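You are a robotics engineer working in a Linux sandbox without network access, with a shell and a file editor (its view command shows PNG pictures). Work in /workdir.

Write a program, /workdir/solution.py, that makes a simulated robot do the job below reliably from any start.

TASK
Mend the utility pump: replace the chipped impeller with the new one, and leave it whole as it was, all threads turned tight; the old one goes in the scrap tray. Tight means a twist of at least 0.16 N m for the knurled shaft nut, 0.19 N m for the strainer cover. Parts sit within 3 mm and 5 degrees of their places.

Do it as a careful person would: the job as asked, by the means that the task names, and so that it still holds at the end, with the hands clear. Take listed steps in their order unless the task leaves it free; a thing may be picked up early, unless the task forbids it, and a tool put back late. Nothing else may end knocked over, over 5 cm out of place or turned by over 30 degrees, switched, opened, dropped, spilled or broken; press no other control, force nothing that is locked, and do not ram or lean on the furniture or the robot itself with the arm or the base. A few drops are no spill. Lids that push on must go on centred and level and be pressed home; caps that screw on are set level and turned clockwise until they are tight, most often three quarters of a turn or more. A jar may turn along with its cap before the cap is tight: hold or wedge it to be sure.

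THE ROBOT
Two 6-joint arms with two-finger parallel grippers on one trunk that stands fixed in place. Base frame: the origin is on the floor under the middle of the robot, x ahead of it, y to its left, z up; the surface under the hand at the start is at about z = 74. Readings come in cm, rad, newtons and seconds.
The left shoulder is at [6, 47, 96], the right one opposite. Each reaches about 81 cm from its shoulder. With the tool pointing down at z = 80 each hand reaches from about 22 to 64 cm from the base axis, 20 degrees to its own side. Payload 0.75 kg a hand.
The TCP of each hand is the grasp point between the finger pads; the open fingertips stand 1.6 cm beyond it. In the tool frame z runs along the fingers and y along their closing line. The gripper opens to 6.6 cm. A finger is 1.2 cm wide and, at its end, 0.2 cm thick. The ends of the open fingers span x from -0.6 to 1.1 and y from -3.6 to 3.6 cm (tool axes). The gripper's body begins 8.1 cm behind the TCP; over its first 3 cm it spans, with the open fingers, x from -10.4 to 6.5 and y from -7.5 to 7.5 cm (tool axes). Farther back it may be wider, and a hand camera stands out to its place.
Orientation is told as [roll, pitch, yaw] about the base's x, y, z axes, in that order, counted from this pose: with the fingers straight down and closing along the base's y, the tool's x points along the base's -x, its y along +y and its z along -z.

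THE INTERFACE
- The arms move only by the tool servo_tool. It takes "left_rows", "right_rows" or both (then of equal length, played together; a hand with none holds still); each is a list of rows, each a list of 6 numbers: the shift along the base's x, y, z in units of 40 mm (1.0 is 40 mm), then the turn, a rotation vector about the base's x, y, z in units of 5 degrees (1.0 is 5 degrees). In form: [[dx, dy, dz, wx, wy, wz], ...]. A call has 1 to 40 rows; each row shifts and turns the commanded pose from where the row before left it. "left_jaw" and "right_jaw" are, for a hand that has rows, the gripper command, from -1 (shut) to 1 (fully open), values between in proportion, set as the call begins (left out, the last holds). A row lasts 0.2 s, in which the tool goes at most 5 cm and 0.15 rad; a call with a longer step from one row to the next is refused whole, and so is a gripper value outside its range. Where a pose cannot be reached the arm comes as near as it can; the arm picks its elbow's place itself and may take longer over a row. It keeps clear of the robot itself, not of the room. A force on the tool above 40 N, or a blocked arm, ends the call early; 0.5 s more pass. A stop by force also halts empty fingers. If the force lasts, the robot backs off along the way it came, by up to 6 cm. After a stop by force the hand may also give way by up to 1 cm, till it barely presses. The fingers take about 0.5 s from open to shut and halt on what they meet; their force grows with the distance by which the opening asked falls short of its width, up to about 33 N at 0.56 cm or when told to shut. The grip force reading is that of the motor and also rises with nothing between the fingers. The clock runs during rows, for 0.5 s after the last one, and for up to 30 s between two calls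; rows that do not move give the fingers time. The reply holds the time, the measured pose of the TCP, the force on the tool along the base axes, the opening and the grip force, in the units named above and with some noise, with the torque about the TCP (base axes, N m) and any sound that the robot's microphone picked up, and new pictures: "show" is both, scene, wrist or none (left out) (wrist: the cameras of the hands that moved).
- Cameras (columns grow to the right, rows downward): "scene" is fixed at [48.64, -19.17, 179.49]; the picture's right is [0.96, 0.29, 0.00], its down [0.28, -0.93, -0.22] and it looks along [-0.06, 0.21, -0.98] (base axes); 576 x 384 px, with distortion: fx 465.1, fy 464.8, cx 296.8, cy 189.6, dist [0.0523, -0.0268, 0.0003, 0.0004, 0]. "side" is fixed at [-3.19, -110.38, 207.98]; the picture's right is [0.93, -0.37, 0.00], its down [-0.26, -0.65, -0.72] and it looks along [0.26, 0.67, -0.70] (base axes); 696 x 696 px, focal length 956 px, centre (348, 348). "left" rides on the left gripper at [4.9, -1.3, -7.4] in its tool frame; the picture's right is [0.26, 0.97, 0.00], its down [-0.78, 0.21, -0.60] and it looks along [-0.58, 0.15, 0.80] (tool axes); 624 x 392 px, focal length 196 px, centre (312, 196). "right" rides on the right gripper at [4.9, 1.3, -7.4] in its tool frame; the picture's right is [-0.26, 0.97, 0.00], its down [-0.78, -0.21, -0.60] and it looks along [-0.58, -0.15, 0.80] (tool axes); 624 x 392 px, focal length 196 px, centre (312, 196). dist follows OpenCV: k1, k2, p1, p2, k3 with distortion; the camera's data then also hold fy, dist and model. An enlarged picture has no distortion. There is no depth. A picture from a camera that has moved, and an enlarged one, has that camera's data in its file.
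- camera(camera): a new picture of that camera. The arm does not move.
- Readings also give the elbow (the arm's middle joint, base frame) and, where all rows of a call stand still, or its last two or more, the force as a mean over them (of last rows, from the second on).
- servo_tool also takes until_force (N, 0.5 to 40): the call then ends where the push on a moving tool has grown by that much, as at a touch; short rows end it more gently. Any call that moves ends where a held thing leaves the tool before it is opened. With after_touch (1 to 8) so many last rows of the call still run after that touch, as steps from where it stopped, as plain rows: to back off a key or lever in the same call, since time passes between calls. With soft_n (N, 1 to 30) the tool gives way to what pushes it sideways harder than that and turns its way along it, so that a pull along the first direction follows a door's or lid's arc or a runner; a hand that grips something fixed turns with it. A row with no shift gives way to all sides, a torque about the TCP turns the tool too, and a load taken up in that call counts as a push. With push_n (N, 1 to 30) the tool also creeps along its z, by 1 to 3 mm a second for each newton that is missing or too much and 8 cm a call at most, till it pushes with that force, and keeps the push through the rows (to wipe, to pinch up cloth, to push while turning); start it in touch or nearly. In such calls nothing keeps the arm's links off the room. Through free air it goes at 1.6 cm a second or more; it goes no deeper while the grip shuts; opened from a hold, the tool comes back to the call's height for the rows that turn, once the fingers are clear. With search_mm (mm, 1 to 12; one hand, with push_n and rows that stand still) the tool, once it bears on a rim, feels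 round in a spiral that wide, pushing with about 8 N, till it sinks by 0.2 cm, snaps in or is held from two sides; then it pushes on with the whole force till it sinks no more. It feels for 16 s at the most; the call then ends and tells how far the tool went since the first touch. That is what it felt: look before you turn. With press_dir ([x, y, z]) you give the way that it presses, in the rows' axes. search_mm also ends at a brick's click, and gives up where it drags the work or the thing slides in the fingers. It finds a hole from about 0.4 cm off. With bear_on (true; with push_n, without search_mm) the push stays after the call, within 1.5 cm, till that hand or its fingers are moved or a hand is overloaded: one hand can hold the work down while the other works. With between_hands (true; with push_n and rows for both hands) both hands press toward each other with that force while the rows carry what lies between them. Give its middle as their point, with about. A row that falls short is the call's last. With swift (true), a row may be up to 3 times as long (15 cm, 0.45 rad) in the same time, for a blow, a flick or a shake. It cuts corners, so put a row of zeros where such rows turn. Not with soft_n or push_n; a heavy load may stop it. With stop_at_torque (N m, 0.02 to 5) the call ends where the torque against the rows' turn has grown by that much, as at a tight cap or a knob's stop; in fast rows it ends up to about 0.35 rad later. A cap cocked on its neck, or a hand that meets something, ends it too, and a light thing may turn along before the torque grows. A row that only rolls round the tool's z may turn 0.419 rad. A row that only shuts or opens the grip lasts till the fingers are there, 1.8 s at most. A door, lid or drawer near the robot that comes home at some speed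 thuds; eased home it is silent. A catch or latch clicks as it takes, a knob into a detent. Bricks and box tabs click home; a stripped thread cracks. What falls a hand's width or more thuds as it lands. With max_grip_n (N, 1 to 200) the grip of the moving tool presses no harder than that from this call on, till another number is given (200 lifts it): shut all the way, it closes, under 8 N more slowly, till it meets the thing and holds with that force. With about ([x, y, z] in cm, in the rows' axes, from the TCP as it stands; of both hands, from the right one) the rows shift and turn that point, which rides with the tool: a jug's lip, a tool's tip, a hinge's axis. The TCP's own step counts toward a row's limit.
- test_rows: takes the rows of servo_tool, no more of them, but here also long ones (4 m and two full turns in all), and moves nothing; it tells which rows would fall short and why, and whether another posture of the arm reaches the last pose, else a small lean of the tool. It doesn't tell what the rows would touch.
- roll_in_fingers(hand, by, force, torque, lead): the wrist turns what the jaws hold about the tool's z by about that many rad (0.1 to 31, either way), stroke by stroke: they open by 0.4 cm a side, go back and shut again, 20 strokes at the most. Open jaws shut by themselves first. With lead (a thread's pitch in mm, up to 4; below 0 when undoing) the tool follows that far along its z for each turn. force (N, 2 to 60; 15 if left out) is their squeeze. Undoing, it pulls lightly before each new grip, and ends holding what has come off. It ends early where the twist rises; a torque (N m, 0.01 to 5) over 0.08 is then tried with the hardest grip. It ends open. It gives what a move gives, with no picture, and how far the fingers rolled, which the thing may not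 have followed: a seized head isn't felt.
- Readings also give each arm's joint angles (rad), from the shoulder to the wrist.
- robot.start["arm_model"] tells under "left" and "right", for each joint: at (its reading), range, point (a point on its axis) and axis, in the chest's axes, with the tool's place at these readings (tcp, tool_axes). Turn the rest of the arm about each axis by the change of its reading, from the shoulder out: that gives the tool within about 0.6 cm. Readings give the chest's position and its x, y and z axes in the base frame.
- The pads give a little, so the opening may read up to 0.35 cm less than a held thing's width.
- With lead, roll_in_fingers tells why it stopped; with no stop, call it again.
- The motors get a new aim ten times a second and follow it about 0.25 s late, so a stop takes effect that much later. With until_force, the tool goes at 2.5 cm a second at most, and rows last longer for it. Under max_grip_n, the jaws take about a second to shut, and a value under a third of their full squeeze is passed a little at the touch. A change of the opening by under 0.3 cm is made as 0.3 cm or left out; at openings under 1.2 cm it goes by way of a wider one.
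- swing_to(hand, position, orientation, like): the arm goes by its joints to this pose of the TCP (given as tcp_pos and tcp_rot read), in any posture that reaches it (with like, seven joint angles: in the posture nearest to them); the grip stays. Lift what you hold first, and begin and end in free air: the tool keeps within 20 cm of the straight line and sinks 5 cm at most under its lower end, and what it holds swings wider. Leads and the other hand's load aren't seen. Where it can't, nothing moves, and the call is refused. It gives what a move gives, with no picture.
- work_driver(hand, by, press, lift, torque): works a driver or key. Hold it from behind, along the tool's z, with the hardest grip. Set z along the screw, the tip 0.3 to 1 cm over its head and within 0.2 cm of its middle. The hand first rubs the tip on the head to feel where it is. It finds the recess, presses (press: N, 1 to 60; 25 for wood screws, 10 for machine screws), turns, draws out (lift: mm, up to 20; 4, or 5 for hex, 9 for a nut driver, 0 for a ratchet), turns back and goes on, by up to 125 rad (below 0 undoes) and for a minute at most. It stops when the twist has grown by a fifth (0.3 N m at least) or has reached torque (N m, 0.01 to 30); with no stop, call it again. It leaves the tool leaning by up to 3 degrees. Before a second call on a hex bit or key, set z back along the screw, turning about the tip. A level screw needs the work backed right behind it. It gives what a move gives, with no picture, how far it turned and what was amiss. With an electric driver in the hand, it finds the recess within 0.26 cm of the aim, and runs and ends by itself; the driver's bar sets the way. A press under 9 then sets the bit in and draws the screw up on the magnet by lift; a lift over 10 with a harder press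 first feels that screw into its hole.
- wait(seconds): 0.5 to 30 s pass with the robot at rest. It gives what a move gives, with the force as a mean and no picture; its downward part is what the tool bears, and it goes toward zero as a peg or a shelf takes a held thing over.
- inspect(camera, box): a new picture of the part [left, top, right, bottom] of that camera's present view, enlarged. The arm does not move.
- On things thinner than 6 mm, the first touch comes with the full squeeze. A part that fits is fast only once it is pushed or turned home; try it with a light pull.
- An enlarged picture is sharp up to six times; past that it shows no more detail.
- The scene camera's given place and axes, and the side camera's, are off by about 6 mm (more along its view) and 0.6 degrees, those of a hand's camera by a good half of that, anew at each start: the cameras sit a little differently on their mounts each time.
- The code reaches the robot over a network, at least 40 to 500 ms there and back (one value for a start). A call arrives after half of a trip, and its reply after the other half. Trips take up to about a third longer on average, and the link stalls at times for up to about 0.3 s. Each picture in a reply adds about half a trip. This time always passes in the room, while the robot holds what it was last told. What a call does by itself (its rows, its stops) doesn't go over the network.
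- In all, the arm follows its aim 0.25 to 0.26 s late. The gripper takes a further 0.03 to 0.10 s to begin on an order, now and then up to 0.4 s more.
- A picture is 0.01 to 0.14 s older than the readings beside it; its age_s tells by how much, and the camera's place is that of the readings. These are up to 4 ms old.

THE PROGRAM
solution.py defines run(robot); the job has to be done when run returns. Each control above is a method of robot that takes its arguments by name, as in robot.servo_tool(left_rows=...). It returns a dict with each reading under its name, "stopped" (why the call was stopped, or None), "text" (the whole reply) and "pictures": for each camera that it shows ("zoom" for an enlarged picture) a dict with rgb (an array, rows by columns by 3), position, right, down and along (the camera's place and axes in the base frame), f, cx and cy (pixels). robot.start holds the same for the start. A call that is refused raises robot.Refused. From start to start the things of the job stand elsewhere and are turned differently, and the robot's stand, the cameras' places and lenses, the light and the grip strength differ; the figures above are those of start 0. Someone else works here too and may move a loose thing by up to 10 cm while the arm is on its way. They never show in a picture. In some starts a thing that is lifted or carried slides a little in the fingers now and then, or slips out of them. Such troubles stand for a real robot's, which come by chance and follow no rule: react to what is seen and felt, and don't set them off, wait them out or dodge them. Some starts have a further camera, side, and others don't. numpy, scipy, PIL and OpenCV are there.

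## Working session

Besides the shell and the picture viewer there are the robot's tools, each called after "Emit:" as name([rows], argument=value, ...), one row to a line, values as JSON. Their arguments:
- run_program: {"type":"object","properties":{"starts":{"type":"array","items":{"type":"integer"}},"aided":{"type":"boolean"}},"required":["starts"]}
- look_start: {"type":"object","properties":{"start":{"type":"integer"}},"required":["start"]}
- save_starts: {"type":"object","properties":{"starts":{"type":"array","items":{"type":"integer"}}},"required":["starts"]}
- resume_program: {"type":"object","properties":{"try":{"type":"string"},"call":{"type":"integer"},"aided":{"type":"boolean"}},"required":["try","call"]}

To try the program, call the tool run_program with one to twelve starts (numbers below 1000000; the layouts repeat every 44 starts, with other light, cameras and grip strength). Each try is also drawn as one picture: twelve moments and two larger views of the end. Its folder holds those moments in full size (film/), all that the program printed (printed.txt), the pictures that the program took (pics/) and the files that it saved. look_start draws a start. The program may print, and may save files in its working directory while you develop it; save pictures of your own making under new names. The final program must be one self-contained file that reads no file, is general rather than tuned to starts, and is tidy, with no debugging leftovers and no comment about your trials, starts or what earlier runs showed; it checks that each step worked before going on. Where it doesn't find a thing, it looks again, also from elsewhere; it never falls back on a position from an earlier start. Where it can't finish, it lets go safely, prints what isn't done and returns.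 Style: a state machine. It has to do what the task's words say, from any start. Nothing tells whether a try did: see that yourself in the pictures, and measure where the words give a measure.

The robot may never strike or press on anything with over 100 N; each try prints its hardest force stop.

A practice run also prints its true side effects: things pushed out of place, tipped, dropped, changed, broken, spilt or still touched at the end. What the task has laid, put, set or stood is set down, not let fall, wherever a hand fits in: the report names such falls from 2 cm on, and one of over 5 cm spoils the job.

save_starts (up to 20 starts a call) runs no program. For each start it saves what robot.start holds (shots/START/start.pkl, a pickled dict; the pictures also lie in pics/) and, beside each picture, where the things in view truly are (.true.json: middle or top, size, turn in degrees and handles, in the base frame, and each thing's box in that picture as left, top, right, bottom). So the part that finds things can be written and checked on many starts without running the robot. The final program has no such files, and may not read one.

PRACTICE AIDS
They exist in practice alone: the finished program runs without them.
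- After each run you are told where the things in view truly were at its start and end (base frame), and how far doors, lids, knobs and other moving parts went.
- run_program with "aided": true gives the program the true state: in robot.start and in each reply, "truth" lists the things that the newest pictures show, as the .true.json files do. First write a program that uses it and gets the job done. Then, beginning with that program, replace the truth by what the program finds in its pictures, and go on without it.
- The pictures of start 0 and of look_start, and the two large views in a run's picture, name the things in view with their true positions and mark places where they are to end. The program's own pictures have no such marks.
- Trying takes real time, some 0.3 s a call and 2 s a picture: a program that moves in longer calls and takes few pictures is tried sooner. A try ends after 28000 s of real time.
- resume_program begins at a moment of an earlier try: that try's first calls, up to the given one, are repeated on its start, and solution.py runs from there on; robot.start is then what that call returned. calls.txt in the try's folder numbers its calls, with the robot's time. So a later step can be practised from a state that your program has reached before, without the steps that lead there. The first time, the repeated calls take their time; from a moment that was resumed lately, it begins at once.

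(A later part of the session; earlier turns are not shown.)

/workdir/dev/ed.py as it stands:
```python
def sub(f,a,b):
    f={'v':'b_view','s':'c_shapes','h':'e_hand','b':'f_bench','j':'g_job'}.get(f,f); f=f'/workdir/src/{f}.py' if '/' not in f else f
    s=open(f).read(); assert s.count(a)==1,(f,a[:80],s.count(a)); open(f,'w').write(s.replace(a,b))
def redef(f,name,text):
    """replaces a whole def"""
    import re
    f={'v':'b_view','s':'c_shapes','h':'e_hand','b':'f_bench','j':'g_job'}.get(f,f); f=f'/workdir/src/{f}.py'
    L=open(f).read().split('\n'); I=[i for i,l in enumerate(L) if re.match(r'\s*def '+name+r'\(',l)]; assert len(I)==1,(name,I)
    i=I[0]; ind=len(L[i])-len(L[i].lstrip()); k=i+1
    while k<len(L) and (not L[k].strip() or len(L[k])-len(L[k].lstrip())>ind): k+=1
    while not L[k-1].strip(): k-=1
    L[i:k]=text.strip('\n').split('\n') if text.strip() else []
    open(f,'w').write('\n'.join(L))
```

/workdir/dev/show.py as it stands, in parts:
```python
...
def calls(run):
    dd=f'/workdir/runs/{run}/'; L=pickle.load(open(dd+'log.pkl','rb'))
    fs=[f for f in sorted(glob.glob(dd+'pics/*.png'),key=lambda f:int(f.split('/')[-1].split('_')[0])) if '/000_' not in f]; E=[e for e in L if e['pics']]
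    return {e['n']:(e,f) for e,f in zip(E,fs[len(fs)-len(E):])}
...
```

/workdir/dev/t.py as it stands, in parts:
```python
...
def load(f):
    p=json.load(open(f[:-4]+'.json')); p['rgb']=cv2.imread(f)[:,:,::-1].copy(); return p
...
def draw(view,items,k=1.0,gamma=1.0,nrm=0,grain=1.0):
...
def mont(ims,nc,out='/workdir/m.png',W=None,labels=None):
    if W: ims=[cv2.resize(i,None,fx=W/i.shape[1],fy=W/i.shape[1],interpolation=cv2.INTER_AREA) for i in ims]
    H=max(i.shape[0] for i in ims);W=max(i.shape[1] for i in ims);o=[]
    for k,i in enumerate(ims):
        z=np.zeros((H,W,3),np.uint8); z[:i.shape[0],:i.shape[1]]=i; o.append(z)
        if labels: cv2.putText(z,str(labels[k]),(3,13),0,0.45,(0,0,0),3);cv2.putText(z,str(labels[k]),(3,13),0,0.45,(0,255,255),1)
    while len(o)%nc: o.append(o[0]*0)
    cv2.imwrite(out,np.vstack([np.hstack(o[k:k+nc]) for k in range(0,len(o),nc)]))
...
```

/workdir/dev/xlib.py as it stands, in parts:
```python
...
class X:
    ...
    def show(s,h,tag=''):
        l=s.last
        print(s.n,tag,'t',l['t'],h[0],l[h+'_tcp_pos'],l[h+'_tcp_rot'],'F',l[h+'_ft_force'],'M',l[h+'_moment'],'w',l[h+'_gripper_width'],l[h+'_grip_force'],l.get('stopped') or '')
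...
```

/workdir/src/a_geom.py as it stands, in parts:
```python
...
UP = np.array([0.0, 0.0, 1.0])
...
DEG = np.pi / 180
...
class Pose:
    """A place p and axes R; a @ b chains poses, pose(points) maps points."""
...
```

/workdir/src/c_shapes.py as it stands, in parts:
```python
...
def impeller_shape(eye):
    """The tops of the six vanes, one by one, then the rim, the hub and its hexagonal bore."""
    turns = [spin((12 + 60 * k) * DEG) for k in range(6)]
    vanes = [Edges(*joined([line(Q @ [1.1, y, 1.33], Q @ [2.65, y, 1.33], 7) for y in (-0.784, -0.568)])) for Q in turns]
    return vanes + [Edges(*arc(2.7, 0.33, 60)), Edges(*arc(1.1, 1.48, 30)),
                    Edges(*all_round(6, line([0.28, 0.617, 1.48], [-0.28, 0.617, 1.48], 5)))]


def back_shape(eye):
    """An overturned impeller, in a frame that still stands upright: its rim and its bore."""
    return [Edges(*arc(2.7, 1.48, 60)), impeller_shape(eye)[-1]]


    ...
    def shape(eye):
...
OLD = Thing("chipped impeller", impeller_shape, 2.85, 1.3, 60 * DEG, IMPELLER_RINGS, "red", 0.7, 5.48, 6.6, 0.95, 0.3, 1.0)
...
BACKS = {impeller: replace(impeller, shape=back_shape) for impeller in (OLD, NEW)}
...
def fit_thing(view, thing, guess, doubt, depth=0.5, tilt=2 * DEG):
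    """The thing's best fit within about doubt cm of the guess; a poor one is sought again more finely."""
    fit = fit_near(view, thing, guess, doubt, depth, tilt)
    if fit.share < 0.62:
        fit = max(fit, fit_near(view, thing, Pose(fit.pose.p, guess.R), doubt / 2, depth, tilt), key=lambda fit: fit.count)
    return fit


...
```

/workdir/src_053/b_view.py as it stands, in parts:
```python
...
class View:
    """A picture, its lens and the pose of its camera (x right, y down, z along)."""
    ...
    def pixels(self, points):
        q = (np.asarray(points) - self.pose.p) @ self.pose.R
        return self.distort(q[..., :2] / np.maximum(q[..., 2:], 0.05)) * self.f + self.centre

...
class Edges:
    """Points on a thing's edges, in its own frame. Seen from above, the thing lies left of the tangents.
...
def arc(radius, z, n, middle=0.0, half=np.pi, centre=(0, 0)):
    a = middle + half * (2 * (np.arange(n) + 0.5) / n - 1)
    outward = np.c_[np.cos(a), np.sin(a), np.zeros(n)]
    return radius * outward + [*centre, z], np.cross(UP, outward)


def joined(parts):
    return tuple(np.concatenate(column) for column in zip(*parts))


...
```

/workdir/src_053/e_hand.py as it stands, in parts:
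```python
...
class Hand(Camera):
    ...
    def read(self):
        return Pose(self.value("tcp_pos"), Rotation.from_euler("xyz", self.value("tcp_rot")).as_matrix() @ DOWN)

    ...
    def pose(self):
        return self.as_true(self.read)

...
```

```bash
cd /workdir && cat src/g_job.py
```

```text
# ---------------------------------------------------------------- the job

class Job(Bench):
    """The actions of the states. Each returns when it has checked that its step is done, or raises Setback."""

    def __init__(self, robot):
        super().__init__(robot)
        self.hexagon = None         # the yaw of the shaft's hexagon on the pump
        self.setbacks = Counter()

    def survey(self, _):
        for hand in self.hands:
            hand.go(hand.home, opening=6.6)
        self.board = self._board()
        self.pump = self.board @ Pose(FLANGE)
        for camera in self.cameras:
            camera.locate(self.board)
        for hand in self.hands:
            self._acquaint(hand)
        self.overlook(COVER, self.pump.p)
        self.pump_under_cover()
        self.overlook(NEW, self.board.p)
        self.uneven = [self.places[NEW].p]
        self.overlook(TRAY, np.array([*self.board.p[:2], TABLE_Z]))
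        self.scrapper = min(self.hands, key=lambda hand: size(self.places[TRAY].p - hand.shoulder))
        self.worker = max(self.hands, key=lambda hand: hand.slack(grasp_pose(COVER, self.pump.p, 0)) + 2 * (hand is self.scrapper))

    def _board(self):
        for camera in self.cameras:
            fit = find_board(camera.view())
            if is_board(fit, 0.6):
                return fit.pose.raised(BOARD_Z - fit.pose.p[2])
        for hand in self.hands:
            hand.go(tool_pose([24, 0.25 * hand.shoulder[1], 108], 0))
            fit = find_board(hand.view())
            hand.go(hand.home)
            if is_board(fit, 0.4):
                return fit.pose.raised(BOARD_Z - fit.pose.p[2])
        raise Setback("the board is nowhere to be seen")

    def _acquaint(self, hand):
        """Finds where the hand's camera sits on it, and then where the hand truly is."""
        side, hand.lost = np.sign(hand.shoulder[1]), True
        for x, y, yaw in ((-10, 20, 0), (-8, 16, -0.5), (-12, 24, 0.5), (-6, 12, -1.0)):
            self.bring(hand, hand.eased(tool_pose(self.board([x, side * y, 26]), side * yaw)))
            if not hand.calibrated:
                hand.calibrate()
            if hand.locate(self.board) and hand.calibrated:
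                return
        raise Setback(f"the {hand.name} hand can't get its bearings")

    def look_again(self):
        """Finds the board and both hands anew, in case one of them isn't where it was thought to be."""
        for hand in self.hands:
            if hand.load in self.mounted:
                hand.let_go(hand.load.gape, 3.0)
        self.send_home(*self.hands)
        moved = self._board() @ self.board.inv()
        self.board, self.pump = moved @ self.board, moved @ self.pump
        self.places = {thing: pose if thing is TRAY else moved @ pose for thing, pose in self.places.items()}
        self.uneven = [moved(spot) for spot in self.uneven]
        for hand in self.hands:
            self._acquaint(hand)

    # ---- work on the pump

    def _come_over(self, part, yaw):
        """Brings the open hand over a part on the pump and looks at it."""
        hand = self.worker
        if hand.load:
            hand.let_go(part.gape)
        if part not in self.places:
            self.places[part] = self.pump @ Pose([0, 0, part.seat])
        hover = hand.eased(grasp_pose(part, self.places[part].p + UP * 3.5, yaw), pad_point(part))
        self.bring(hand, hover, opening=part.gape)
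        hand.locate(self.board)
        hand.level(hover)
        self.sight(part)

    def _take_hold(self, part, yaw):
        """Grips a part on the pump from just above it; gives the height of its foot."""
        hand = self.worker
        for _ in range(3):
            pose = self.sight(part)
            target = hand.eased(grasp_pose(part, pose.p, yaw), pad_point(part), 1.1 if part.thread else 2.4)
            hand.level(target, 2 * DEG)
            if hand.settle(target, pad_point(part), 0.12, 0.2) and hand.grab(part, pose):
                return self.height(pose)
            hand.let_go(part.gape)
        raise Setback(f"the fingers didn't get the {part.name} on the pump")

    def _wind_back(self, part, yaw):
        self.worker.let_go(part.gape)
        self.worker.roll_to(yaw, step=0.4)

    def _lift_off(self, part):
        hand = self.worker
        self.mounted.discard(part)
        hand.rise(SHAFT_TOP + 2.2 - self.height(hand.pose @ hand.grip), step=0.5)

    def _offer(self, part, yaw, first, touch, across):
        """Brings the load over the pump and lowers it until it rests; gives its pose in the pump's frame.

        At the height first it has to be within across cm of the axis; at the height touch it should come to rest.
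        """
        hand = self.worker
        self.bring(hand, hand.placing(self.pump([0, 0, first + 3.2]), yaw))
        hand.locate(self.board)
        if not self._well_held(hand):
            raise Setback(f"the {part.name} has slid in the fingers")
        for _ in range(4):
            target = hand.placing(self.pump([0, 0, first + 2.7]), yaw)
            hand.level(target)
            hand.settle(target, hand.grip.p, 0.25, 0.4)
            self.sight(part)
            hand.lower(self.pump([0, 0, first]), until=1.3)
            self.sight(part)
            hand.lower(self.pump([0, 0, first]), until=0.4)
            if size((hand.pose(hand.grip.p) - self.pump.p)[:2]) < across:
                break
        hand.lower(self.pump([0, 0, touch]), first - touch)
        pose = self.sight(part)
        return self.pump.inv() @ pose

    def _back_off(self, part, why):
        self._lift_off(part)
        raise Setback(f"the {part.name} {why}")

    def unscrew(self, part):
        hand, thread = self.worker, part.thread
        yaw = hand.heading(self.pump.p) - STROKE / 2
        rise = thread.lead * STROKE / (2 * np.pi)
        self._come_over(part, yaw)
        for _ in range(int((thread.mouth - part.seat) / rise) + 6):
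            height = self._take_hold(part, yaw) + rise
            hand.roll(STROKE, rise)
            if height > thread.mouth - 0.18 and hand.opening > part.width - 0.3 and hand.comes_away():
                return self._lift_off(part)
            self.places[part] = self.places[part].raised(rise)
            self._wind_back(part, yaw)
        raise Setback(f"the {part.name} doesn't come loose")

    def pull(self, part):
        """Works the tight impeller up its hexagon by turning it to and fro."""
        hand = self.worker
        self._come_over(part, hand.heading(self.pump.p))
        if self.hexagon is None:
            self.hexagon = self.places[part].yaw - self.pump.yaw
        yaw = min(self.grasp_yaws(hand, part, self.places[part]), key=lambda option: option[1])[0]
        hand.roll_to(yaw)
        height = self._take_hold(part, yaw)
        start = hand.pose.p[2]
        for k in range(20):
            hand.wiggle(min(5 + k / 3, 8))
            risen = hand.pose.p[2] - start
            self.places[part] = Pose(self.pump([0, 0, min(height + risen, HEX_TOP)]), self.places[part].R)
            if height + risen > HEX_TOP + 0.3 and self.height(self.sight(part)) > HEX_TOP + 0.15:
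                return self._lift_off(part)
            if hand.opening < part.width - 0.25:
                break
        raise Setback(f"the {part.name} still sits on the shaft")

    def slip_on(self, part):
        """Threads the impeller over the shaft and starts it on the hexagon."""
        hand = self.worker
        yaw = hand.load_yaw(hand.heading(self.pump.p))
        yaw += wrap(self.pump.yaw + self.hexagon - yaw, part.period)
        if self._offer(part, yaw, SHAFT_TOP, HEX_TOP, 0.2).p[2] > HEX_TOP + 0.6:
            self._back_off(part, "rests on the shaft")
        for k in range(8):
            hand.wiggle(-5 - k / 2)
            pose = self.sight(part)
            if self.height(pose) < HEX_TOP - 0.3:
                self.mounted.add(part)
                self.places[part] = pose
                return
        self._back_off(part, "doesn't go onto the hexagon")

    def press_home(self, part):
        hand = self.worker
        if not hand.load:
            self._come_over(part, hand.split(hand.pose)[0])
            yaw = min(self.grasp_yaws(hand, part, self.places[part]), key=lambda option: option[1])[0]
            hand.roll_to(yaw)
            self._take_hold(part, yaw)
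        height = HEX_TOP
        for k in range(10):
            hand.wiggle(-min(8 + 1.5 * k, 18))
            before, height = height, self.height(self.sight(part))
            if height < part.seat + 0.15 and before - height < 0.07 or hand.opening < part.width - 0.2:
                break
        self.places[part] = Pose(self.pump([0, 0, part.seat]), spin(self.pump.yaw + self.hexagon))
        hand.nudge(UP * 0.5)
        for _ in range(6):
            askew = self._askew(self.sight(part))
            if abs(askew) < 1.0 * DEG:
                break
            hand.nudge(rotation=-UP * np.clip(askew, -3 * DEG, 3 * DEG))
        hand.let_go(part.gape, 3.0)
        pose = self.sight(part)
        if self.height(pose) > part.seat + 0.17 or abs(self._askew(pose)) > 2.5 * DEG:
            raise Setback(f"the {part.name} isn't home yet")

    def _askew(self, impeller):
        """How far the impeller is turned in its play on the hexagon, allowing for the nut to drag it clockwise a little."""
        return wrap(impeller.yaw - self.pump.yaw - self.hexagon - 1.5 * DEG, NEW.period)

    def start_thread(self, part):
        """Sets the part on its thread, gives it a first turn and tries it with a light pull."""
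        hand, thread = self.worker, part.thread
        yaw = hand.heading(self.pump.p) + STROKE / 2
        pose = self._offer(part, hand.load_yaw(yaw), thread.rim, thread.mouth, 0.6 * thread.play)
        if part is NUT and pose.p[2] < thread.mouth - 0.5:
            self._lift_off(part)
            self.park(part)
            self.places[part] = self.places[part] @ END_FOR_END
            raise Setback(f"the {part.name} meets no thread: it is the wrong way up")
        if size(pose.p[:2]) > thread.play or pose.p[2] > thread.mouth + 0.3 or pose.tilt > 5 * DEG:
            self._back_off(part, "doesn't enter its thread")
        start = hand.split(hand.pose)[0]
        if hand.roll_to(yaw - STROKE, step=0.2, push_n=3, stop_at_torque=0.15):
            hand.check_load()
            hand.roll_to(start)
            if hand.comes_away():
                self._back_off(part, "binds on its thread")
        elif hand.comes_away():
            self._back_off(part, "hasn't caught its thread")
        self.mounted.add(part)
        self.places[part] = Pose(self.pump([0, 0, thread.mouth - 0.8 * thread.lead]))
        self._wind_back(part, yaw)

    def tighten(self, part):
        hand, thread = self.worker, part.thread
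        yaw = hand.heading(self.pump.p) + STROKE / 2
        rise = thread.lead * STROKE / (2 * np.pi)
        self._come_over(part, yaw)
        stopped = False
        for _ in range(int((thread.mouth - part.seat) / rise) + 8):
            friction = self._wrist_friction() if stopped else None
            left = self._take_hold(part, yaw - 10 * DEG * bool(stopped)) - part.seat
            if stopped and left < 0.2 and self._snug(part, friction):
                return hand.let_go(part.gape, 3.0)
            step = 0.14 if left > 0.25 else 0.09
            angle = min(hand.split(hand.pose)[0] - yaw + STROKE, (ROWS - 0.5) * step)       # one call, one baseline for the torque
            stopped = hand.roll(-angle, -rise * angle / STROKE, step, rest=0, stop_at_torque=0.1)
            stopped = stopped or left < 0.04 or hand.opening < part.width - 0.2
            self._wind_back(part, yaw)
        raise Setback(f"the {part.name} doesn't get tight")

    def _wrist_friction(self):
        """The torque reading of the empty hand while it turns in small steps."""
        return np.mean([self.worker.twist_step() for _ in range(5)][1:])

    def _snug(self, part, friction):
        """Turns on in small steps until the twist is felt to be enough; False if it doesn't rise that far.

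        The readings are noisy: the fewer of them there are, the further they have to lie above the mark.
        The pads slip over the knurl's corners and bite on its flats, so a falling twist is no reason to stop.
        """
        twists = []
        for k in range(25):
            twists.append(self.worker.twist_step() - friction)
            if any(np.mean(twists[-n:]) > part.thread.twist + 0.2 / n for n in range(1, len(twists) + 1)):
                return True
            if k >= 11 and np.mean(twists[-12:]) < 0.05:
                break
        return False

    # ---- carrying

    def park(self, part):
        """Leaves the part standing free on the board, where the hand that needs it next can take it."""
        if not self.holder(part):
            self.find(part)
            if self.own_grasp(part)[0] > 0.6 and self.places[part].p[2] < BOARD_Z + 5:
                return
            merit, hand, tool = self.any_grasp(part)
            if merit < -0.2:
                raise Setback(f"no hand can get at the {part.name}")
            self.pick(hand, part, tool)
        hand = self.holder(part)
        foot, yaw = self.free_spot(hand)
        self.travel(hand, hand.placing(foot + UP * 12, yaw))
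        hand.locate(self.board)
        self.set_down(hand, foot, yaw)

    def fetch(self, part):
        """Has the part in the hand that is to put it in place, in a grip that will do for that."""
        hand = self.taker(part)
        if not self.holder(part):
            self.find(part)
            merit, _, tool = self.own_grasp(part)
            if merit > 0.6:
                self.pick(hand, part, tool)
        if hand.load is not part or not self._well_held(hand):
            raise Setback(f"the {part.name} has to be taken anew")

    def _well_held(self, hand):
        part = hand.load
        if not self.check_grip(hand):
            return False
        pad = hand.grip.inv()(pad_point(part)) - UP * part.pinch
        if part is OLD:
            foot = self.places[TRAY].p
            return pad[2] > -0.9 and (hand.placing(foot, hand.load_yaw(hand.heading(foot))) @ hand.grip).tilt < 12 * DEG
        straight = -hand.grip.R[2, 2] > np.cos((7 if part.thread else 40) * DEG)
        return straight and size(pad[:2]) < 0.5 and abs(pad[2]) < 0.55 and abs(hand.opening - part.width) < 0.2

    def _over(self, point):
        hand = self.scrapper
        return hand.placing(point, hand.load_yaw(hand.heading(point)))

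    def _gate(self):
        """A point from which the way to the tray leads straight away from the shoulder."""
        shoulder = self.scrapper.shoulder
        return np.array([*(shoulder + 30 * unit((self.places[TRAY].p - shoulder) * [1, 1, 0]))[:2], BOARD_Z + 10])

    def scrap(self, part):
        hand = self.scrapper
        for again in (False, True):
            if again:
                self.travel(hand, self._over(self._gate()))
                self.overlook(TRAY, self.places[TRAY].p)
            self.bring(hand, self._over(self._gate()))
            self.look_from(hand, self.places[TRAY].p, self._over(self.places[TRAY].p).R, 30.0)
            if self.search(hand, TRAY, self.places[TRAY].p, 13):
                break
        else:
            raise Setback("the scrap tray can't be seen from close by")
        self.travel(hand, self._over(self.places[TRAY]([0, 0, TRAY.height + 4])))
        if not self.examine(hand, TRAY, self.places[TRAY], 1.0):
            raise Setback("the scrap tray isn't where it was")
        floor = self.places[TRAY]([0, 0, TRAY_FLOOR])
        self.set_down(hand, floor, hand.load_yaw(hand.heading(floor)))

    def check_tray(self, part):
        hand, floor = self.scrapper, self.places[TRAY]([0, 0, TRAY_FLOOR])
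        if self.holder(part) or size((self.places[part].p - floor)[:2]) > 12:
            raise Setback(f"the {part.name} hasn't got to the tray")
        self.look_from(hand, floor, hand.pose.R)
        self.examine(hand, TRAY, self.places[TRAY], 1.0)
        seen = self.examine(hand, part, self.places[part], 1.2) or self.search(hand, part, floor, 8, fit_tilted)
        self.travel(hand, tool_pose(self._gate() + UP * 10, hand.heading(floor)))
        place = self.places[TRAY].inv()(self.places[part].p)
        if not seen or np.abs(place[:2]).max() > 4.2 or place[2] > TRAY.height - 0.5:
            raise Setback(f"the {part.name} isn't seen in the tray")

    def withdraw(self, _):
        self.send_home(*self.hands)

    def give_up(self):
        """Sets down what a hand still holds, on a free spot or else right below it, and clears both hands."""
        for hand, attempt in itertools.product(self.hands, range(4)):
            try:
                if hand.load and hand.load not in self.mounted:
                    if attempt < 2:
                        self.park(hand.load)
                    else:
                        hand.lower(np.array([*hand.pose(hand.grip.p)[:2], TABLE_Z]), 18)
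                if hand.load:
                    hand.let_go(hand.load.gape, 5.0)
                if self.pump:
                    self.send_home(hand)
            except Exception as setback:
                print(f"While giving up: {setback}.")


STATES = {
    # state:            action, its part, the next state, the state after a setback
    "survey":           (Job.survey, None, "unscrew cover", "survey"),
    "unscrew cover":    (Job.unscrew, COVER, "park cover", "unscrew cover"),
    "park cover":       (Job.park, COVER, "unscrew nut", "park cover"),
    "unscrew nut":      (Job.unscrew, NUT, "park nut", "unscrew nut"),
    "park nut":         (Job.park, NUT, "pull old", "park nut"),
    "pull old":         (Job.pull, OLD, "pass old on", "pull old"),
    "pass old on":      (Job.park, OLD, "fetch old", "pass old on"),
    "fetch old":        (Job.fetch, OLD, "scrap old", "pass old on"),
    "scrap old":        (Job.scrap, OLD, "check tray", "check tray"),
    "check tray":       (Job.check_tray, OLD, "fetch new", "fetch old"),
    "fetch new":        (Job.fetch, NEW, "slip new on", "re-lay new"),
    "re-lay new":       (Job.park, NEW, "fetch new", "re-lay new"),
    "slip new on":      (Job.slip_on, NEW, "press new home", "fetch new"),
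    "press new home":   (Job.press_home, NEW, "fetch nut", "press new home"),
    "fetch nut":        (Job.fetch, NUT, "start nut", "re-lay nut"),
    "re-lay nut":       (Job.park, NUT, "fetch nut", "re-lay nut"),
    "start nut":        (Job.start_thread, NUT, "tighten nut", "fetch nut"),
    "tighten nut":      (Job.tighten, NUT, "fetch cover", "tighten nut"),
    "fetch cover":      (Job.fetch, COVER, "start cover", "re-lay cover"),
    "re-lay cover":     (Job.park, COVER, "fetch cover", "re-lay cover"),
    "start cover":      (Job.start_thread, COVER, "tighten cover", "fetch cover"),
    "tighten cover":    (Job.tighten, COVER, "withdraw", "tighten cover"),
    "withdraw":         (Job.withdraw, None, "done", "withdraw"),
}
PATIENCE = 8            # setbacks in one state


def step(job, state):
    """Runs one state and gives the next."""
    action, part, after, instead = STATES[state]
    try:
        if job.setbacks[state] in (3, 6) and state != "survey":
            job.look_again()
        action(job, part)
    except Exception as setback:        # a refused call or any other fault counts as a setback, too
        print(f"{state}: {setback}.")
        job.setbacks[state] += 1
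        if isinstance(setback, Dropped):
            job.lose(setback.part, setback.place)
        if action in (Job.unscrew, Job.pull) and part not in job.mounted:
            return after
        return instead if job.setbacks[state] < PATIENCE else "give up"
    return after


def run(robot):
    job, state = Job(robot), "survey"
    while state not in ("done", "give up"):
        last, state = state, step(job, state)
    if state == "done":
        print("The new impeller is in, nut and cover are tight, and the old impeller lies in the scrap tray.")
        return
    job.give_up()
    undone = []
    while last != "withdraw":
        undone.append(last)
        last = STATES[last][2]
    print("Not done:", ", ".join(undone or ["withdraw"]) + ".")
```

```bash
cd /workdir && cat dev/dbg.py; cat dev/mk.sh; cat /tmp/t7.py; cat dev/a31.py; cat dev/show.py; ls; ls runs 2>/dev/null | tail -30
```

```text
# ======== development only
import pickle, traceback, time, os
np.set_printoptions(precision=2, suppress=True, linewidth=220)
LOG=[]; TRUTH={}; SNAP={}; TRACE=[]
THINGS={t.name:t for t in (COVER,NUT,OLD,NEW,TRAY)}
SHORT={'strainer cover':'cover','knurled':'nut','chipped':'old','new imp':'new','utility':'pump','scrap':'tray'}
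def note(*a): TRACE.append(f"{len(LOG)+BASE[0]} t{NOW[0]:.0f} "+' '.join(str(x) for x in a))
BASE=[0]; NOW=[0]
_call=Link.call
def _logged(self,control,**a):
    r=_call(self,control,**a); NOW[0]=self.readings['t']
    for t in r.get('truth',[]): TRUTH[t['name']]=t
    LOG.append(dict(n=len(LOG)+1+BASE[0],name=control,k=a,r={k:v for k,v in self.readings.items() if k not in('pictures','arm_model')},stopped=r.get('stopped'),pics={c:{k:v for k,v in p.items() if k!='rgb'} for c,p in r.get('pictures',{}).items()}))
    if r.get('stopped'): note('  STOP',r['stopped'][:110])
    for l in r.get('text','').split('\n'):
        if 'sound' in l or 'microphone' in l or 'heard' in l: note('  SOUND',l[:140])
    return r
Link.call=_logged
_view=Camera.view
def _v(self,points=None):
    v=_view(self,points); LOG[-1].update(vpose=(v.pose.p,v.pose.R),side=self.name)
    if isinstance(self,Hand): LOG[-1].update(mount=(self.mount.p,self.mount.R),tool=(self.pose.p,self.pose.R),load=self.load and self.load.name)
    return v
Camera.view=_v
def truth_of(name):
    key={'shaft nut':'knurled'}.get(name,name)
    for k,t in TRUTH.items():
        if key in k: return f"{t.get('centre') or t.get('top')} {t.get('foot_top_z')} y{t.get('yaw')} t{t.get('tilt')}"
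    return ''
def fmt(x):
    if isinstance(x,Pose): return f"{x.p} y{x.yaw/DEG:.0f} t{x.tilt/DEG:.1f}"
    if isinstance(x,Fit): return f"{fmt(x.pose)} {x.agree} sh{x.share:.2f}"
    if isinstance(x,Thing): return x.name
    if isinstance(x,(float,np.floating)): return f"{x:.2f}"
    if isinstance(x,tuple): return '('+', '.join(fmt(y) for y in x)+')'
    if isinstance(x,Camera): return x.name
    return str(x)
def hs(h):
    yaw,lean=h.split(h.pose)
    return f"{h.name[0]} {h.pose.p} y{yaw/DEG:.0f} {(lean[:2]/DEG).round(1)} F{np.round(h.value('ft_force'))} Mz{h.value('moment')[2]} w{h.opening}"
def traced(name,extra):
    f=globals()[name]
    def g(*a,**k):
        r=f(*a,**k); note('   ',name,extra(a,r)); return r
    globals()[name]=g
def _ft(a,r):
    LOG[-1].setdefault('fits',[]).append((a[1].name,r.pose.p,r.pose.R,r.share,a[2].p,a[2].R)); return f"{a[1].name} {fmt(r)} | {truth_of(a[1].name)}"
def _fp(a,r):
    LOG[-1].setdefault('fits',[]).append(('pump',r.pose.p,r.pose.R,r.share,a[1].p,a[1].R)); return f"{fmt(r)} {r.errors[:3]}"
traced('fit_thing',_ft); traced('fit_tilted',_ft); FITTERS=(fit_thing,fit_tilted); Bench.search.__defaults__=(fit_thing,); Bench.examine.__defaults__=(0.5,fit_thing); traced('fit_pump',_fp); traced('fit_level_board',lambda a,r:fmt(r))
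traced('fit_board',lambda a,r:f"{r.agree} d{r.pose.p-a[1].p} {(rotvec(r.pose.R@a[1].R.T)/DEG).round(1)} err{(r.errors[3:]/DEG).round(1)}")
traced('find_mount',lambda a,r:r and r.p)
def tracem(cls,name):
    f=getattr(cls,name)
    def g(self,*a,**k):
        n=len(LOG); r=f(self,*a,**k)
        h=self if isinstance(self,Hand) else None
        note('  ',name,f'[{len(LOG)-n}]',fmt(r)[:120] if r is not None else '',hs(h) if h else '',('| '+truth_of(h.load.name)) if h and h.load else ''); return r
    setattr(cls,name,g)
for _n in 'go settle lower roll wiggle comes_away grab let_go level'.split(): tracem(Hand,_n)
for _n in 'free_spot'.split(): tracem(Bench,_n)
for _n in '_offer _snug _wrist_friction _well_held'.split(): tracem(Job,_n)
class _P(pickle.Pickler):
    def persistent_id(self,o):
        if isinstance(o,Thing): return 'T'+o.name
        if isinstance(o,Link): return 'L'
        if isinstance(o,type) and o in (Pose,Hand,Camera,Job): return 'C'+o.__name__
def snap(job):
    def enc(o):
        if isinstance(o,Thing): return ('T',o.name)
        if isinstance(o,Link): return ('L',)
        if isinstance(o,Pose): return ('P',o.p,o.R)
        if isinstance(o,Camera): return ('C',o.name)
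        if isinstance(o,Counter): return ('N',dict(o))
        if isinstance(o,dict): return ('D',[(enc(k),enc(v)) for k,v in o.items()])
        if isinstance(o,set): return ('S',[enc(v) for v in o])
        if isinstance(o,list): return ('A',[enc(v) for v in o])
        return ('V',o)
    return dict(job=enc(job.__dict__),hands=[enc(h.__dict__) for h in job.hands+job.cameras],readings={k:v for k,v in job.link.readings.items() if k!='pictures'})
def unsnap(job,s):
    cams={c.name:c for c in job.hands+job.cameras}
    def dec(o):
        k=o[0]
        return THINGS[o[1]] if k=='T' else job.link if k=='L' else Pose(o[1],o[2]) if k=='P' else cams[o[1]] if k=='C' else Counter(o[1]) if k=='N' else {dec(a):dec(b) for a,b in o[1]} if k=='D' else {dec(v) for v in o[1]} if k=='S' else [dec(v) for v in o[1]] if k=='A' else o[1]
    job.__dict__.update(dec(s['job']))
    for h,d in zip(job.hands+job.cameras,s['hands']): h.__dict__.update(dec(d))
    job.link.readings={**s['readings'],**job.link.readings}
VERBOSE=False; FORCE=[]; DROP={}; _LIFT={}
def _guard(f):
    def g(job,part):
        try: return f(job,part)
        except Setback as e: note('SETBACK',e); raise
        except Exception: note('FAULT',traceback.format_exc()); print('FAULT'); raise
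    return g
for _n in {s[0].__name__ for s in STATES.values()}: setattr(Job,_n,_guard(getattr(Job,_n))); getattr(Job,_n).key=_n; _LIFT[_n]=getattr(Job,_n)
STATES={k:(_LIFT[s[0].__name__],*s[1:]) for k,s in STATES.items()}
_grab=Hand.grab; _follow=Hand.follow
def _g(self,part,pose):
    self.z0=self.read.p[2]; return _grab(self,part,pose)
def _f(self,*a,**k):
    r=_follow(self,*a,**k)
    if self.load and DROP.get(self.load.name) and 'push_n' not in k and self.read.p[2]>getattr(self,'z0',0)+(1.9 if self.load is NUT else 2.6):
        DROP[self.load.name]-=1; self.z0=1e3
        if DROP[self.load.name]==0:
            note('TEST DROP',self.load.name); _follow(self,[],1,opening=self.load.width+0.7); _follow(self,[],3,opening=0)
    return r
Hand.grab=_g; Hand.follow=_f
_step=step
def step(job,state):
    SNAP[len(LOG)+BASE[0]]=(state,snap(job)); note('STATE',state,f'real {time.time()-T0:.0f}')
    if VERBOSE or state=='withdraw': print(f"[{len(LOG)+BASE[0]} t{NOW[0]:.0f} r{time.time()-T0:.0f}] {state}")
    if state==STOP_AT: return 'done'
    if state in FORCE: FORCE.remove(state); job.setbacks[state]=3
    try: return _step(job,state)
    finally: save()
def save():
    pickle.dump(LOG,open('log.pkl','wb')); pickle.dump(SNAP,open('snap.pkl','wb')); open('trace.txt','w').write('\n'.join(TRACE)+'\n')
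_run=run; T0=time.time(); RESUME=None; STOP_AT=None
def run(robot):
    for t in robot.start.get('truth',[]): TRUTH[t['name']]=t
    try:
        if not RESUME: return _run(robot)
        d,n=RESUME; first=pickle.load(open(f'/workdir/runs/{d}/start.pkl','rb')); now=dict(robot.start); BASE[0]=n
        robot.start.update({**first,**now,'pictures':first['pictures']}); state,s=pickle.load(open(f'/workdir/runs/{d}/snap.pkl','rb'))[n]
        job=Job(robot); job.link.readings=now; unsnap(job,s); job.setbacks.clear()
        while state not in('done','give up'): state=step(job,state)
    except Exception: print(traceback.format_exc()[-1200:])
    finally:
        save(); pickle.dump(robot.start,open('start.pkl','wb'))
#!/bin/bash
# mk.sh ["python settings"]
cd /workdir; cat src/*.py dev/dbg.py > solution.py; echo "$1" >> solution.py; python3 -m py_compile solution.py && python3 -m pyflakes solution.py 2>/dev/null
import sys; sys.argv=['x','053_start232']; __name__='x'; exec(open('/workdir/dev/show.py').read())
def test(run,ns=None):
    C=calls(run)
    for n,(e,f) in C.items():
        for x in e.get('fits',[])[:1]:
            if 'impeller' not in x[0] or e.get('load') or (ns and n not in ns): continue
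            th=OLD if 'chip' in x[0] else NEW; v=View(load(f),Pose(*e['vpose'])); g=Pose(x[4],x[5])
            a=fit_thing(v,th,g,1.2,1.5); b=fit_thing(v,BACKS[th],g,1.2,1.5)
            fa,fb=a.share>0.52 and is_like(v,th,a),b.share>0.52 and is_like(v,BACKS[th],b)
            if fb or ns: print(run,n,e['side'],x[0][:4],'front',round(a.share,2),fa,'back',b.pose.p.round(1),b.agree,b.seen,fb)
test('053_start232',range(276,345))
exec(open('/workdir/dev/t.py').read())
src=open('/workdir/dev/dbg.py').read()
THINGS={t.name:t for t in (COVER,NUT,OLD,NEW,TRAY)}
exec(src[src.index('def snap(job)'):src.index('VERBOSE=False')])
def restore(run,n):
    class Rb: start=pickle.load(open(f'/workdir/runs/{run}/start.pkl','rb'))
    job=Job(Rb); st,s=pickle.load(open(f'/workdir/runs/{run}/snap.pkl','rb'))[n]; job.link.readings={}; unsnap(job,s); return job
if __name__=='__main__':
    j=restore('038_start47',175); p=j.places[NUT]; print(p.p,j.pump.p); posts=j.surroundings(NUT,p.p); print(posts)
    h=j.worker
    for lean in (20,30,35,40):
        best=max(((j.merit(h,grasp_pose(NUT,p.p,y,lean*DEG),NUT,posts),y) for y,_ in j.grasp_yaws(h,NUT,p)))
        t=grasp_pose(NUT,p.p,best[1],lean*DEG); pts=t(gripper_points(NUT.gape))
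        print(lean,best,[round(float(clearance(pts,posts[k:k+1])),2) for k in range(len(posts))],pts[:,2].min(),np.sort(pts[:,2])[-24:][:6])
# show.py run n1 n2 ... : the pictures of these calls with their fits
exec(open('/workdir/dev/t.py').read())
d=sorted(glob.glob(f'/workdir/runs/{sys.argv[1]}*'))[0].split('/')[-1]
def calls(run):
    dd=f'/workdir/runs/{run}/'; L=pickle.load(open(dd+'log.pkl','rb'))
    fs=[f for f in sorted(glob.glob(dd+'pics/*.png'),key=lambda f:int(f.split('/')[-1].split('_')[0])) if '/000_' not in f]; E=[e for e in L if e['pics']]
    return {e['n']:(e,f) for e,f in zip(E,fs[len(fs)-len(E):])}
C=calls(d); SH={t.name:t.shape for t in (COVER,NUT,OLD,NEW,TRAY)}; SH['pump']=pump_shape
if __name__=='__main__':
    ims=[];lab=[]
    for n in sys.argv[2:]:
        e,f=C[int(n.rstrip('z'))]; v=View(load(f),Pose(*e['vpose']) if 'vpose' in e else None)
        k=1.0
        if n.endswith('z'): k=2.5
        im=draw(v,[(SH[x[0]],Pose(x[1],x[2])) for x in e.get('fits',[])],k,0.8)
        if k>1:
            x=e['fits'][0]; c=(v.pixels(x[1]+UP*0.7)*k).astype(int); c=np.clip(c,[312,196],[im.shape[1]-312,im.shape[0]-196]); im=im[c[1]-196:c[1]+196,c[0]-312:c[0]+312]
        ims.append(im); lab.append(n+' '+' '.join('%s %.2f'%(x[0][:9],x[3]) for x in e.get('fits',[])))
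    mont(ims,min(3,len(ims)),W=624,labels=lab)
__pycache__
dev
m.png
m1.png
m2.png
ov.png
ov.py
pics
runs
shots
solution.py
src
src_032
src_042
src_050
src_053
src_old
start0
046_start55
047_start55
048_start55
049_start55
050_start133
050_start134
050_start135
050_start137
050_start138
050_start139
050_start146
050_start147
050_start148
050_start149
050_start150
050_start151
051_start0
052_start135
053_start147
053_start176
053_start177
053_start178
053_start180
053_start181
053_start183
053_start187
053_start189
053_start190
053_start194
053_start232
```

```bash
cd /workdir && cat dev/t.py; sh dev/mk.sh; cat > /tmp/t8.py <<'E'
import sys; sys.argv=['x','053_start232']; __name__='x'; exec(open('/workdir/dev/show.py').read())
C=calls('053_start232')
ims=[];lab=[]
for n in (288,291,293,320,337,344):
    e,f=C[n]; x=e['fits'][0]; v=View(load(f),Pose(*e['vpose'])); g=Pose(x[4],x[5])
    b=fit_thing(v,BACKS[OLD],g,1.2,1.5)
    print(n,e['side'],b.pose.p.round(2),b.pose.tilt/DEG,b.pose.yaw/DEG,b.agree,b.seen)
    k=2.0
    im=draw(v,[(back_shape,b.pose)],k,0.8)
    c=(v.pixels(b.pose.p+UP*1.4)*k).astype(int); c=np.clip(c,[312,196],[im.shape[1]-312,im.shape[0]-196]); im=im[c[1]-196:c[1]+196,c[0]-312:c[0]+312]
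    ims.append(im); lab.append(str(n))
mont(ims,3,W=624,labels=lab)
E
python3 /tmp/t8.py
```

```text
import sys,glob,pickle,json,time
for _f in sorted(glob.glob('/workdir/src/*.py')): exec(compile(open(_f).read(),_f,'exec'))
np.set_printoptions(precision=3, suppress=True, linewidth=220)
def load(f):
    p=json.load(open(f[:-4]+'.json')); p['rgb']=cv2.imread(f)[:,:,::-1].copy(); return p
def start(i): return pickle.load(open(f'/workdir/shots/{i}/start.pkl','rb'))
def truth(i):
    T={}
    for f in glob.glob(f'/workdir/shots/{i}/pics/*.true.json'):
        for t in json.load(open(f))['things']: T[t['name']]=t
    return T
def readpose(r,h): return Pose(r[h+'_tcp_pos'],Rotation.from_euler('xyz',r[h+'_tcp_rot']).as_matrix()@DOWN)
def draw(view,items,k=1.0,gamma=1.0,nrm=0,grain=1.0):
    im=cv2.resize(((view.rgb[:,:,::-1]/255)**gamma*255).astype(np.uint8),None,fx=k,fy=k,interpolation=cv2.INTER_CUBIC)
    for shape,pose in items:
        for e in shape(pose.inv()(view.pose.p)):
            u,n=project_edges(view,pose(e.points),e.tangents@pose.R.T); f,at,_=match_edges(view,e,pose,2,grain); f&=abs(((at-u)*n).sum(1))<grain
            for a,b,ok in zip(u,n,f):
                if abs(a).max()<5000:
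                    c=(0,255,0) if ok else (0,0,255)
                    cv2.circle(im,tuple(np.round((a*k-.5)*16).astype(int)),12,c,-1,cv2.LINE_AA,4)
                    if nrm: cv2.line(im,tuple((a*k).astype(int)),tuple((a*k+b*nrm).astype(int)),c,1)
    return im
def mont(ims,nc,out='/workdir/m.png',W=None,labels=None):
    if W: ims=[cv2.resize(i,None,fx=W/i.shape[1],fy=W/i.shape[1],interpolation=cv2.INTER_AREA) for i in ims]
    H=max(i.shape[0] for i in ims);W=max(i.shape[1] for i in ims);o=[]
    for k,i in enumerate(ims):
        z=np.zeros((H,W,3),np.uint8); z[:i.shape[0],:i.shape[1]]=i; o.append(z)
        if labels: cv2.putText(z,str(labels[k]),(3,13),0,0.45,(0,0,0),3);cv2.putText(z,str(labels[k]),(3,13),0,0.45,(0,255,255),1)
    while len(o)%nc: o.append(o[0]*0)
    cv2.imwrite(out,np.vstack([np.hstack(o[k:k+nc]) for k in range(0,len(o),nc)]))
def views(run):
    d=f'/workdir/runs/{run}/'; L=pickle.load(open(d+'log.pkl','rb'))
    fs=[f for f in sorted(glob.glob(d+'pics/*.png')) if '/000_' not in f]; E=[e for e in L if e['pics']]
    out={}
    for e,f in zip(E,fs[len(fs)-len(E):]):
        v=View(load(f),Pose(*e['vpose']) if 'vpose' in e else None); v.e=e; v.picture=load(f); out[f.split('/')[-1][:3]]=v
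    return out
def ortho(v,c,half,step=0.02,gamma=0.7):
    s=np.arange(-half,half+step/2,step); g=np.stack(np.broadcast_arrays(s[None,:],-s[:,None],0.0),-1)+c
    u=(v.pixels(g)-0.5).astype(np.float32)
    im=cv2.remap(((v.rgb[:,:,::-1]/255)**gamma*255).astype(np.uint8),u[...,0],u[...,1],cv2.INTER_CUBIC)
    n=len(s)//2
    for k in range(-int(half),int(half)+1):
        for l in range(-int(half),int(half)+1): cv2.drawMarker(im,(n+int(round(k/step)),n+int(round(l/step))),(255,255,0),cv2.MARKER_CROSS,5)
    return im
288 right [ 54.07 -34.49  74.05] 1.4465880501163948 6.504435926071705 [56 12] [60 30]
291 right [ 54.07 -34.49  74.11] 1.4084607294279103 -7.337572050104758 [56 10] [60 30]
293 right [ 54.18 -34.41  74.02] 0.5180626273747205 -2.4740266811127043 [45 30] [60 30]
320 scene [ 54.23 -35.4   73.02] 0.40597485784232595 -2.728309650597208 [57 30] [60 30]
337 side [ 54.03 -34.9   73.14] 0.318122877403892 4.701080133339232 [51 17] [60 30]
344 side [ 54.06 -34.87  73.07] 0.1790686803979044 -11.102791011436837 [51 16] [60 30]
```

View /workdir/m.png

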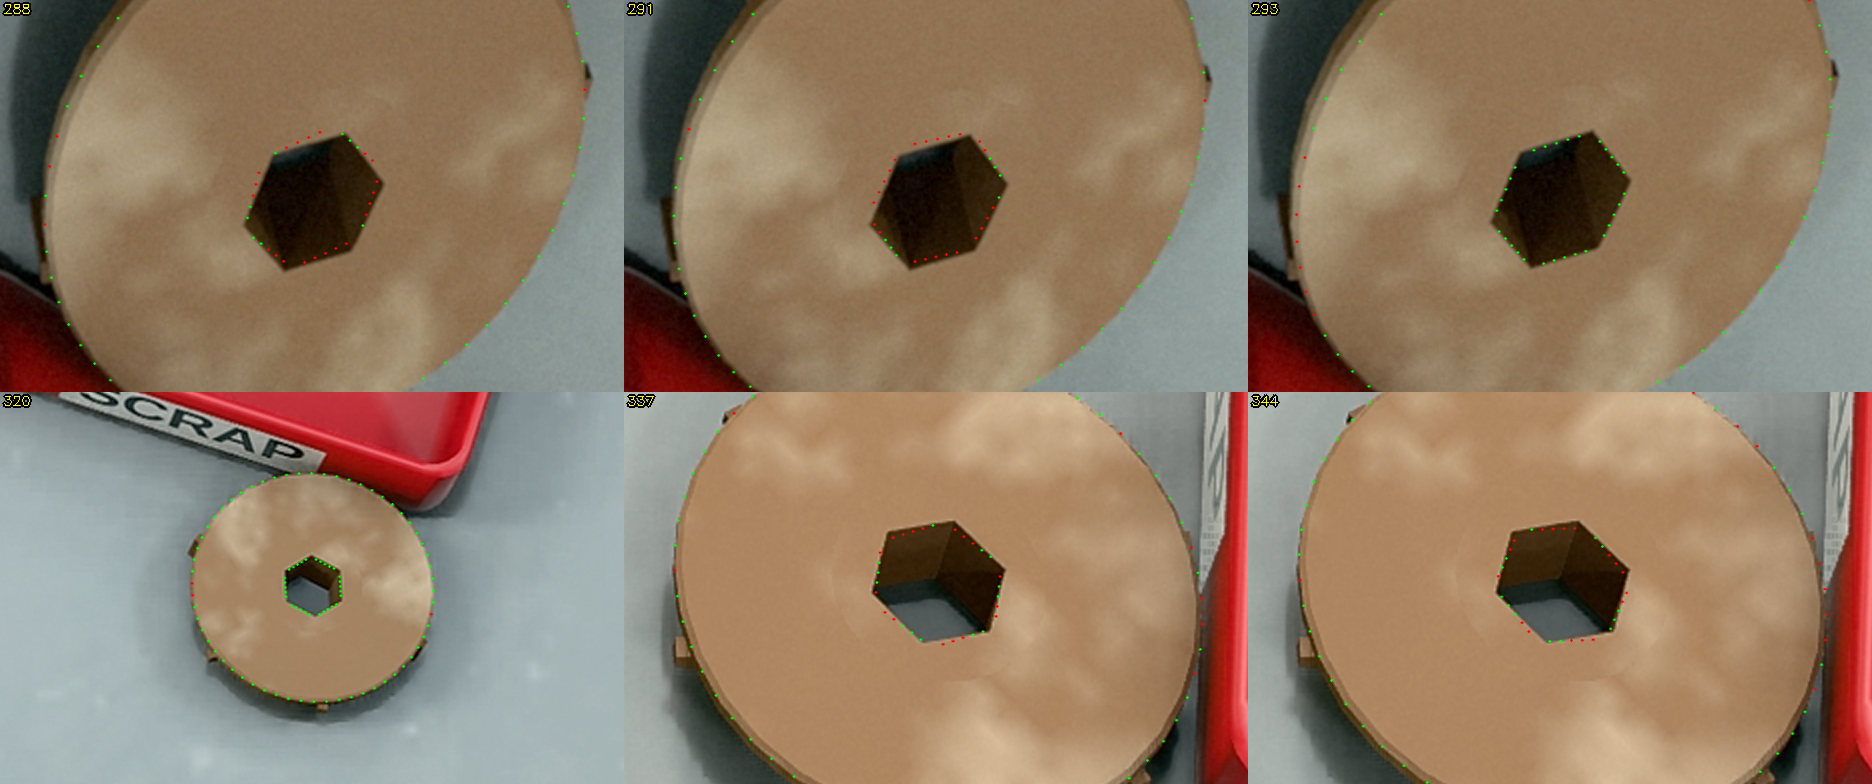

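```bash
cd /workdir && python3 - <<'E'
import sys; sys.path.insert(0,'dev')
from ed import *
redef('s','back_shape','''def back_shape(eye):
    """An overturned impeller, in a frame that still stands upright: its outline and its bore."""
    near = np.arctan2(eye[1], eye[0])
    return [Edges(*joined([arc(2.7, 1.33, 24, near, np.pi / 2), arc(2.7, 1.48, 24, near + np.pi, np.pi / 2)])),
            impeller_shape(eye)[-1]]
''')
E
python3 /tmp/t8.py; python3 /tmp/t7.py
```

```text
288 right [ 54.14 -34.44  73.98] 0.5510416436870722 -2.6695494578271344 [40 30] [48 30]
291 right [ 54.15 -34.43  74.03] 0.495835642057027 -2.709116502576357 [40 30] [48 30]
293 right [ 54.14 -34.44  74.07] 0.4186380711028299 -2.8772061563608053 [40 30] [48 30]
320 scene [ 54.34 -35.48  72.69] 0.6980966335172527 -3.447525988007102 [45 30] [48 30]
337 side [ 54.16 -34.7   72.71] 1.1896275444660038 -2.7116810706949126 [37 30] [48 30]
344 side [ 54.16 -34.71  72.72] 1.2142936391301424 -2.6421744524621715 [37 30] [48 30]
053_start232 278 right chip front 0.32 False back [ 57.6 -34.4  73. ] [11 18] [30 30] False
053_start232 280 right chip front 0.34 False back [ 66.5 -39.8  72.9] [21 14] [48 30] False
053_start232 281 right chip front 0.38 False back [ 66.3 -40.   72.8] [20 15] [48 30] False
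053_start232 282 right chip front 0.33 False back [ 59.3 -37.1  73.1] [12 13] [48 30] False
053_start232 283 right chip front 0.31 False back [ 68.  -37.6  72.3] [16 14] [48 30] False
053_start232 288 right chip front 0.31 False back [ 54.1 -34.4  74. ] [40 30] [48 30] True
053_start232 289 right chip front 0.33 False back [ 66.6 -39.4  74.2] [20 10] [48 30] False
053_start232 290 right chip front 0.3 False back [ 70.5 -31.9  74.2] [23 17] [48 30] False
053_start232 291 right chip front 0.26 False back [ 54.2 -34.4  74. ] [40 30] [48 30] True
053_start232 293 right chip front 0.28 False back [ 54.1 -34.4  74.1] [40 30] [48 30] True
053_start232 294 right chip front 0.32 False back [ 70.9 -31.7  74.2] [23 11] [48 30] False
053_start232 298 right chip front 0.18 False back [ 70.8 -18.8  74.3] [10  7] [48 30] False
053_start232 299 right chip front 0.32 False back [ 70.9 -35.4  70.6] [15 14] [28 30] False
053_start232 301 right chip front 0.37 False back [ 70.8 -35.3  70.9] [10 11] [28 30] False
053_start232 302 right chip front 0.18 False back [ 71.8 -17.4  72.5] [12  6] [48 30] False
053_start232 303 right chip front 0.29 False back [ 69.5 -34.5  72.4] [12 10] [26 19] False
053_start232 307 right chip front 0.3 False back [ 65.9 -30.2  74.3] [ 9 14] [40 30] False
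053_start232 308 right chip front 0.29 False back [ 70.7 -32.2  70.9] [ 8 14] [29 30] False
053_start232 309 right chip front 0.29 False back [ 62.9 -28.5  74.1] [14 13] [30 30] False
053_start232 311 right chip front 0.33 False back [ 66.3 -30.5  75.6] [ 7 18] [39 30] False
053_start232 312 right chip front 0.37 False back [ 70.7 -31.9  71.2] [ 6 16] [31 30] False
053_start232 313 right chip front 0.33 False back [ 62.4 -28.2  72.9] [16 12] [30 30] False
053_start232 316 scene chip front 0.22 False back [ 58.6 -36.7  73.3] [15  7] [48 30] False
053_start232 317 scene chip front 0.22 False back [ 66.5 -40.3  73.7] [12 10] [48 30] False
053_start232 318 scene chip front 0.14 False back [ 61.9 -31.   74.2] [13  0] [48 30] False
053_start232 320 scene chip front 0.46 False back [ 54.3 -35.5  72.7] [45 30] [48 30] True
053_start232 321 scene chip front 0.3 False back [ 66.  -10.1  73.8] [18  6] [48 30] False
053_start232 322 scene chip front 0.33 False back [62.5 -9.1 74.1] [16 16] [48 30] False
053_start232 323 scene chip front 0.45 False back [ 54.4 -35.5  72.6] [44 30] [48 30] True
053_start232 324 scene chip front 0.2 False back [ 66.3 -40.4  73.9] [10 10] [48 30] False
053_start232 325 scene chip front 0.25 False back [ 57.7 -37.   73.4] [10 14] [48 30] False
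053_start232 327 scene chip front 0.92 False back [ 31.6 -12.4  74.2] [40 19] [48 30] False
053_start232 328 scene chip front 0.44 False back [ 54.3 -35.5  72.7] [45 30] [48 30] True
053_start232 329 scene chip front 0.22 False back [86.3 17.7 74.4] [ 9 15] [48 30] False
053_start232 330 scene chip front 0.33 False back [75.9  7.9 73.9] [13 19] [48 30] False
053_start232 331 scene chip front 0.27 False back [ 54.4 -35.5  72.5] [47 30] [48 30] True
053_start232 332 scene chip front 0.21 False back [ 58.5 -36.6  73.6] [13  7] [48 30] False
053_start232 334 side chip front 0.18 False back [ 68.4 -32.6  74.1] [8 8] [48 30] False
053_start232 335 side chip front 0.15 False back [ 60.2 -35.4  70.6] [13  0] [48 30] False
053_start232 337 side chip front 0.32 False back [ 54.2 -34.7  72.7] [37 30] [48 30] True
053_start232 338 side chip front 0.26 False back [63.8 -8.2 73.6] [18 10] [48 30] False
053_start232 339 side chip front 0.31 False back [65.7 -3.7 73.7] [15 13] [48 30] False
053_start232 340 side chip front 0.15 False back [ 51.6 -35.6  72.9] [6 9] [48 30] False
053_start232 341 side chip front 0.21 False back [ 68.5 -32.4  73.9] [11  2] [48 30] False
053_start232 342 side chip front 0.22 False back [ 58.2 -38.1  73.4] [9 6] [48 30] False
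053_start232 344 side chip front 0.32 False back [ 54.2 -34.7  72.7] [37 30] [48 30] True
```

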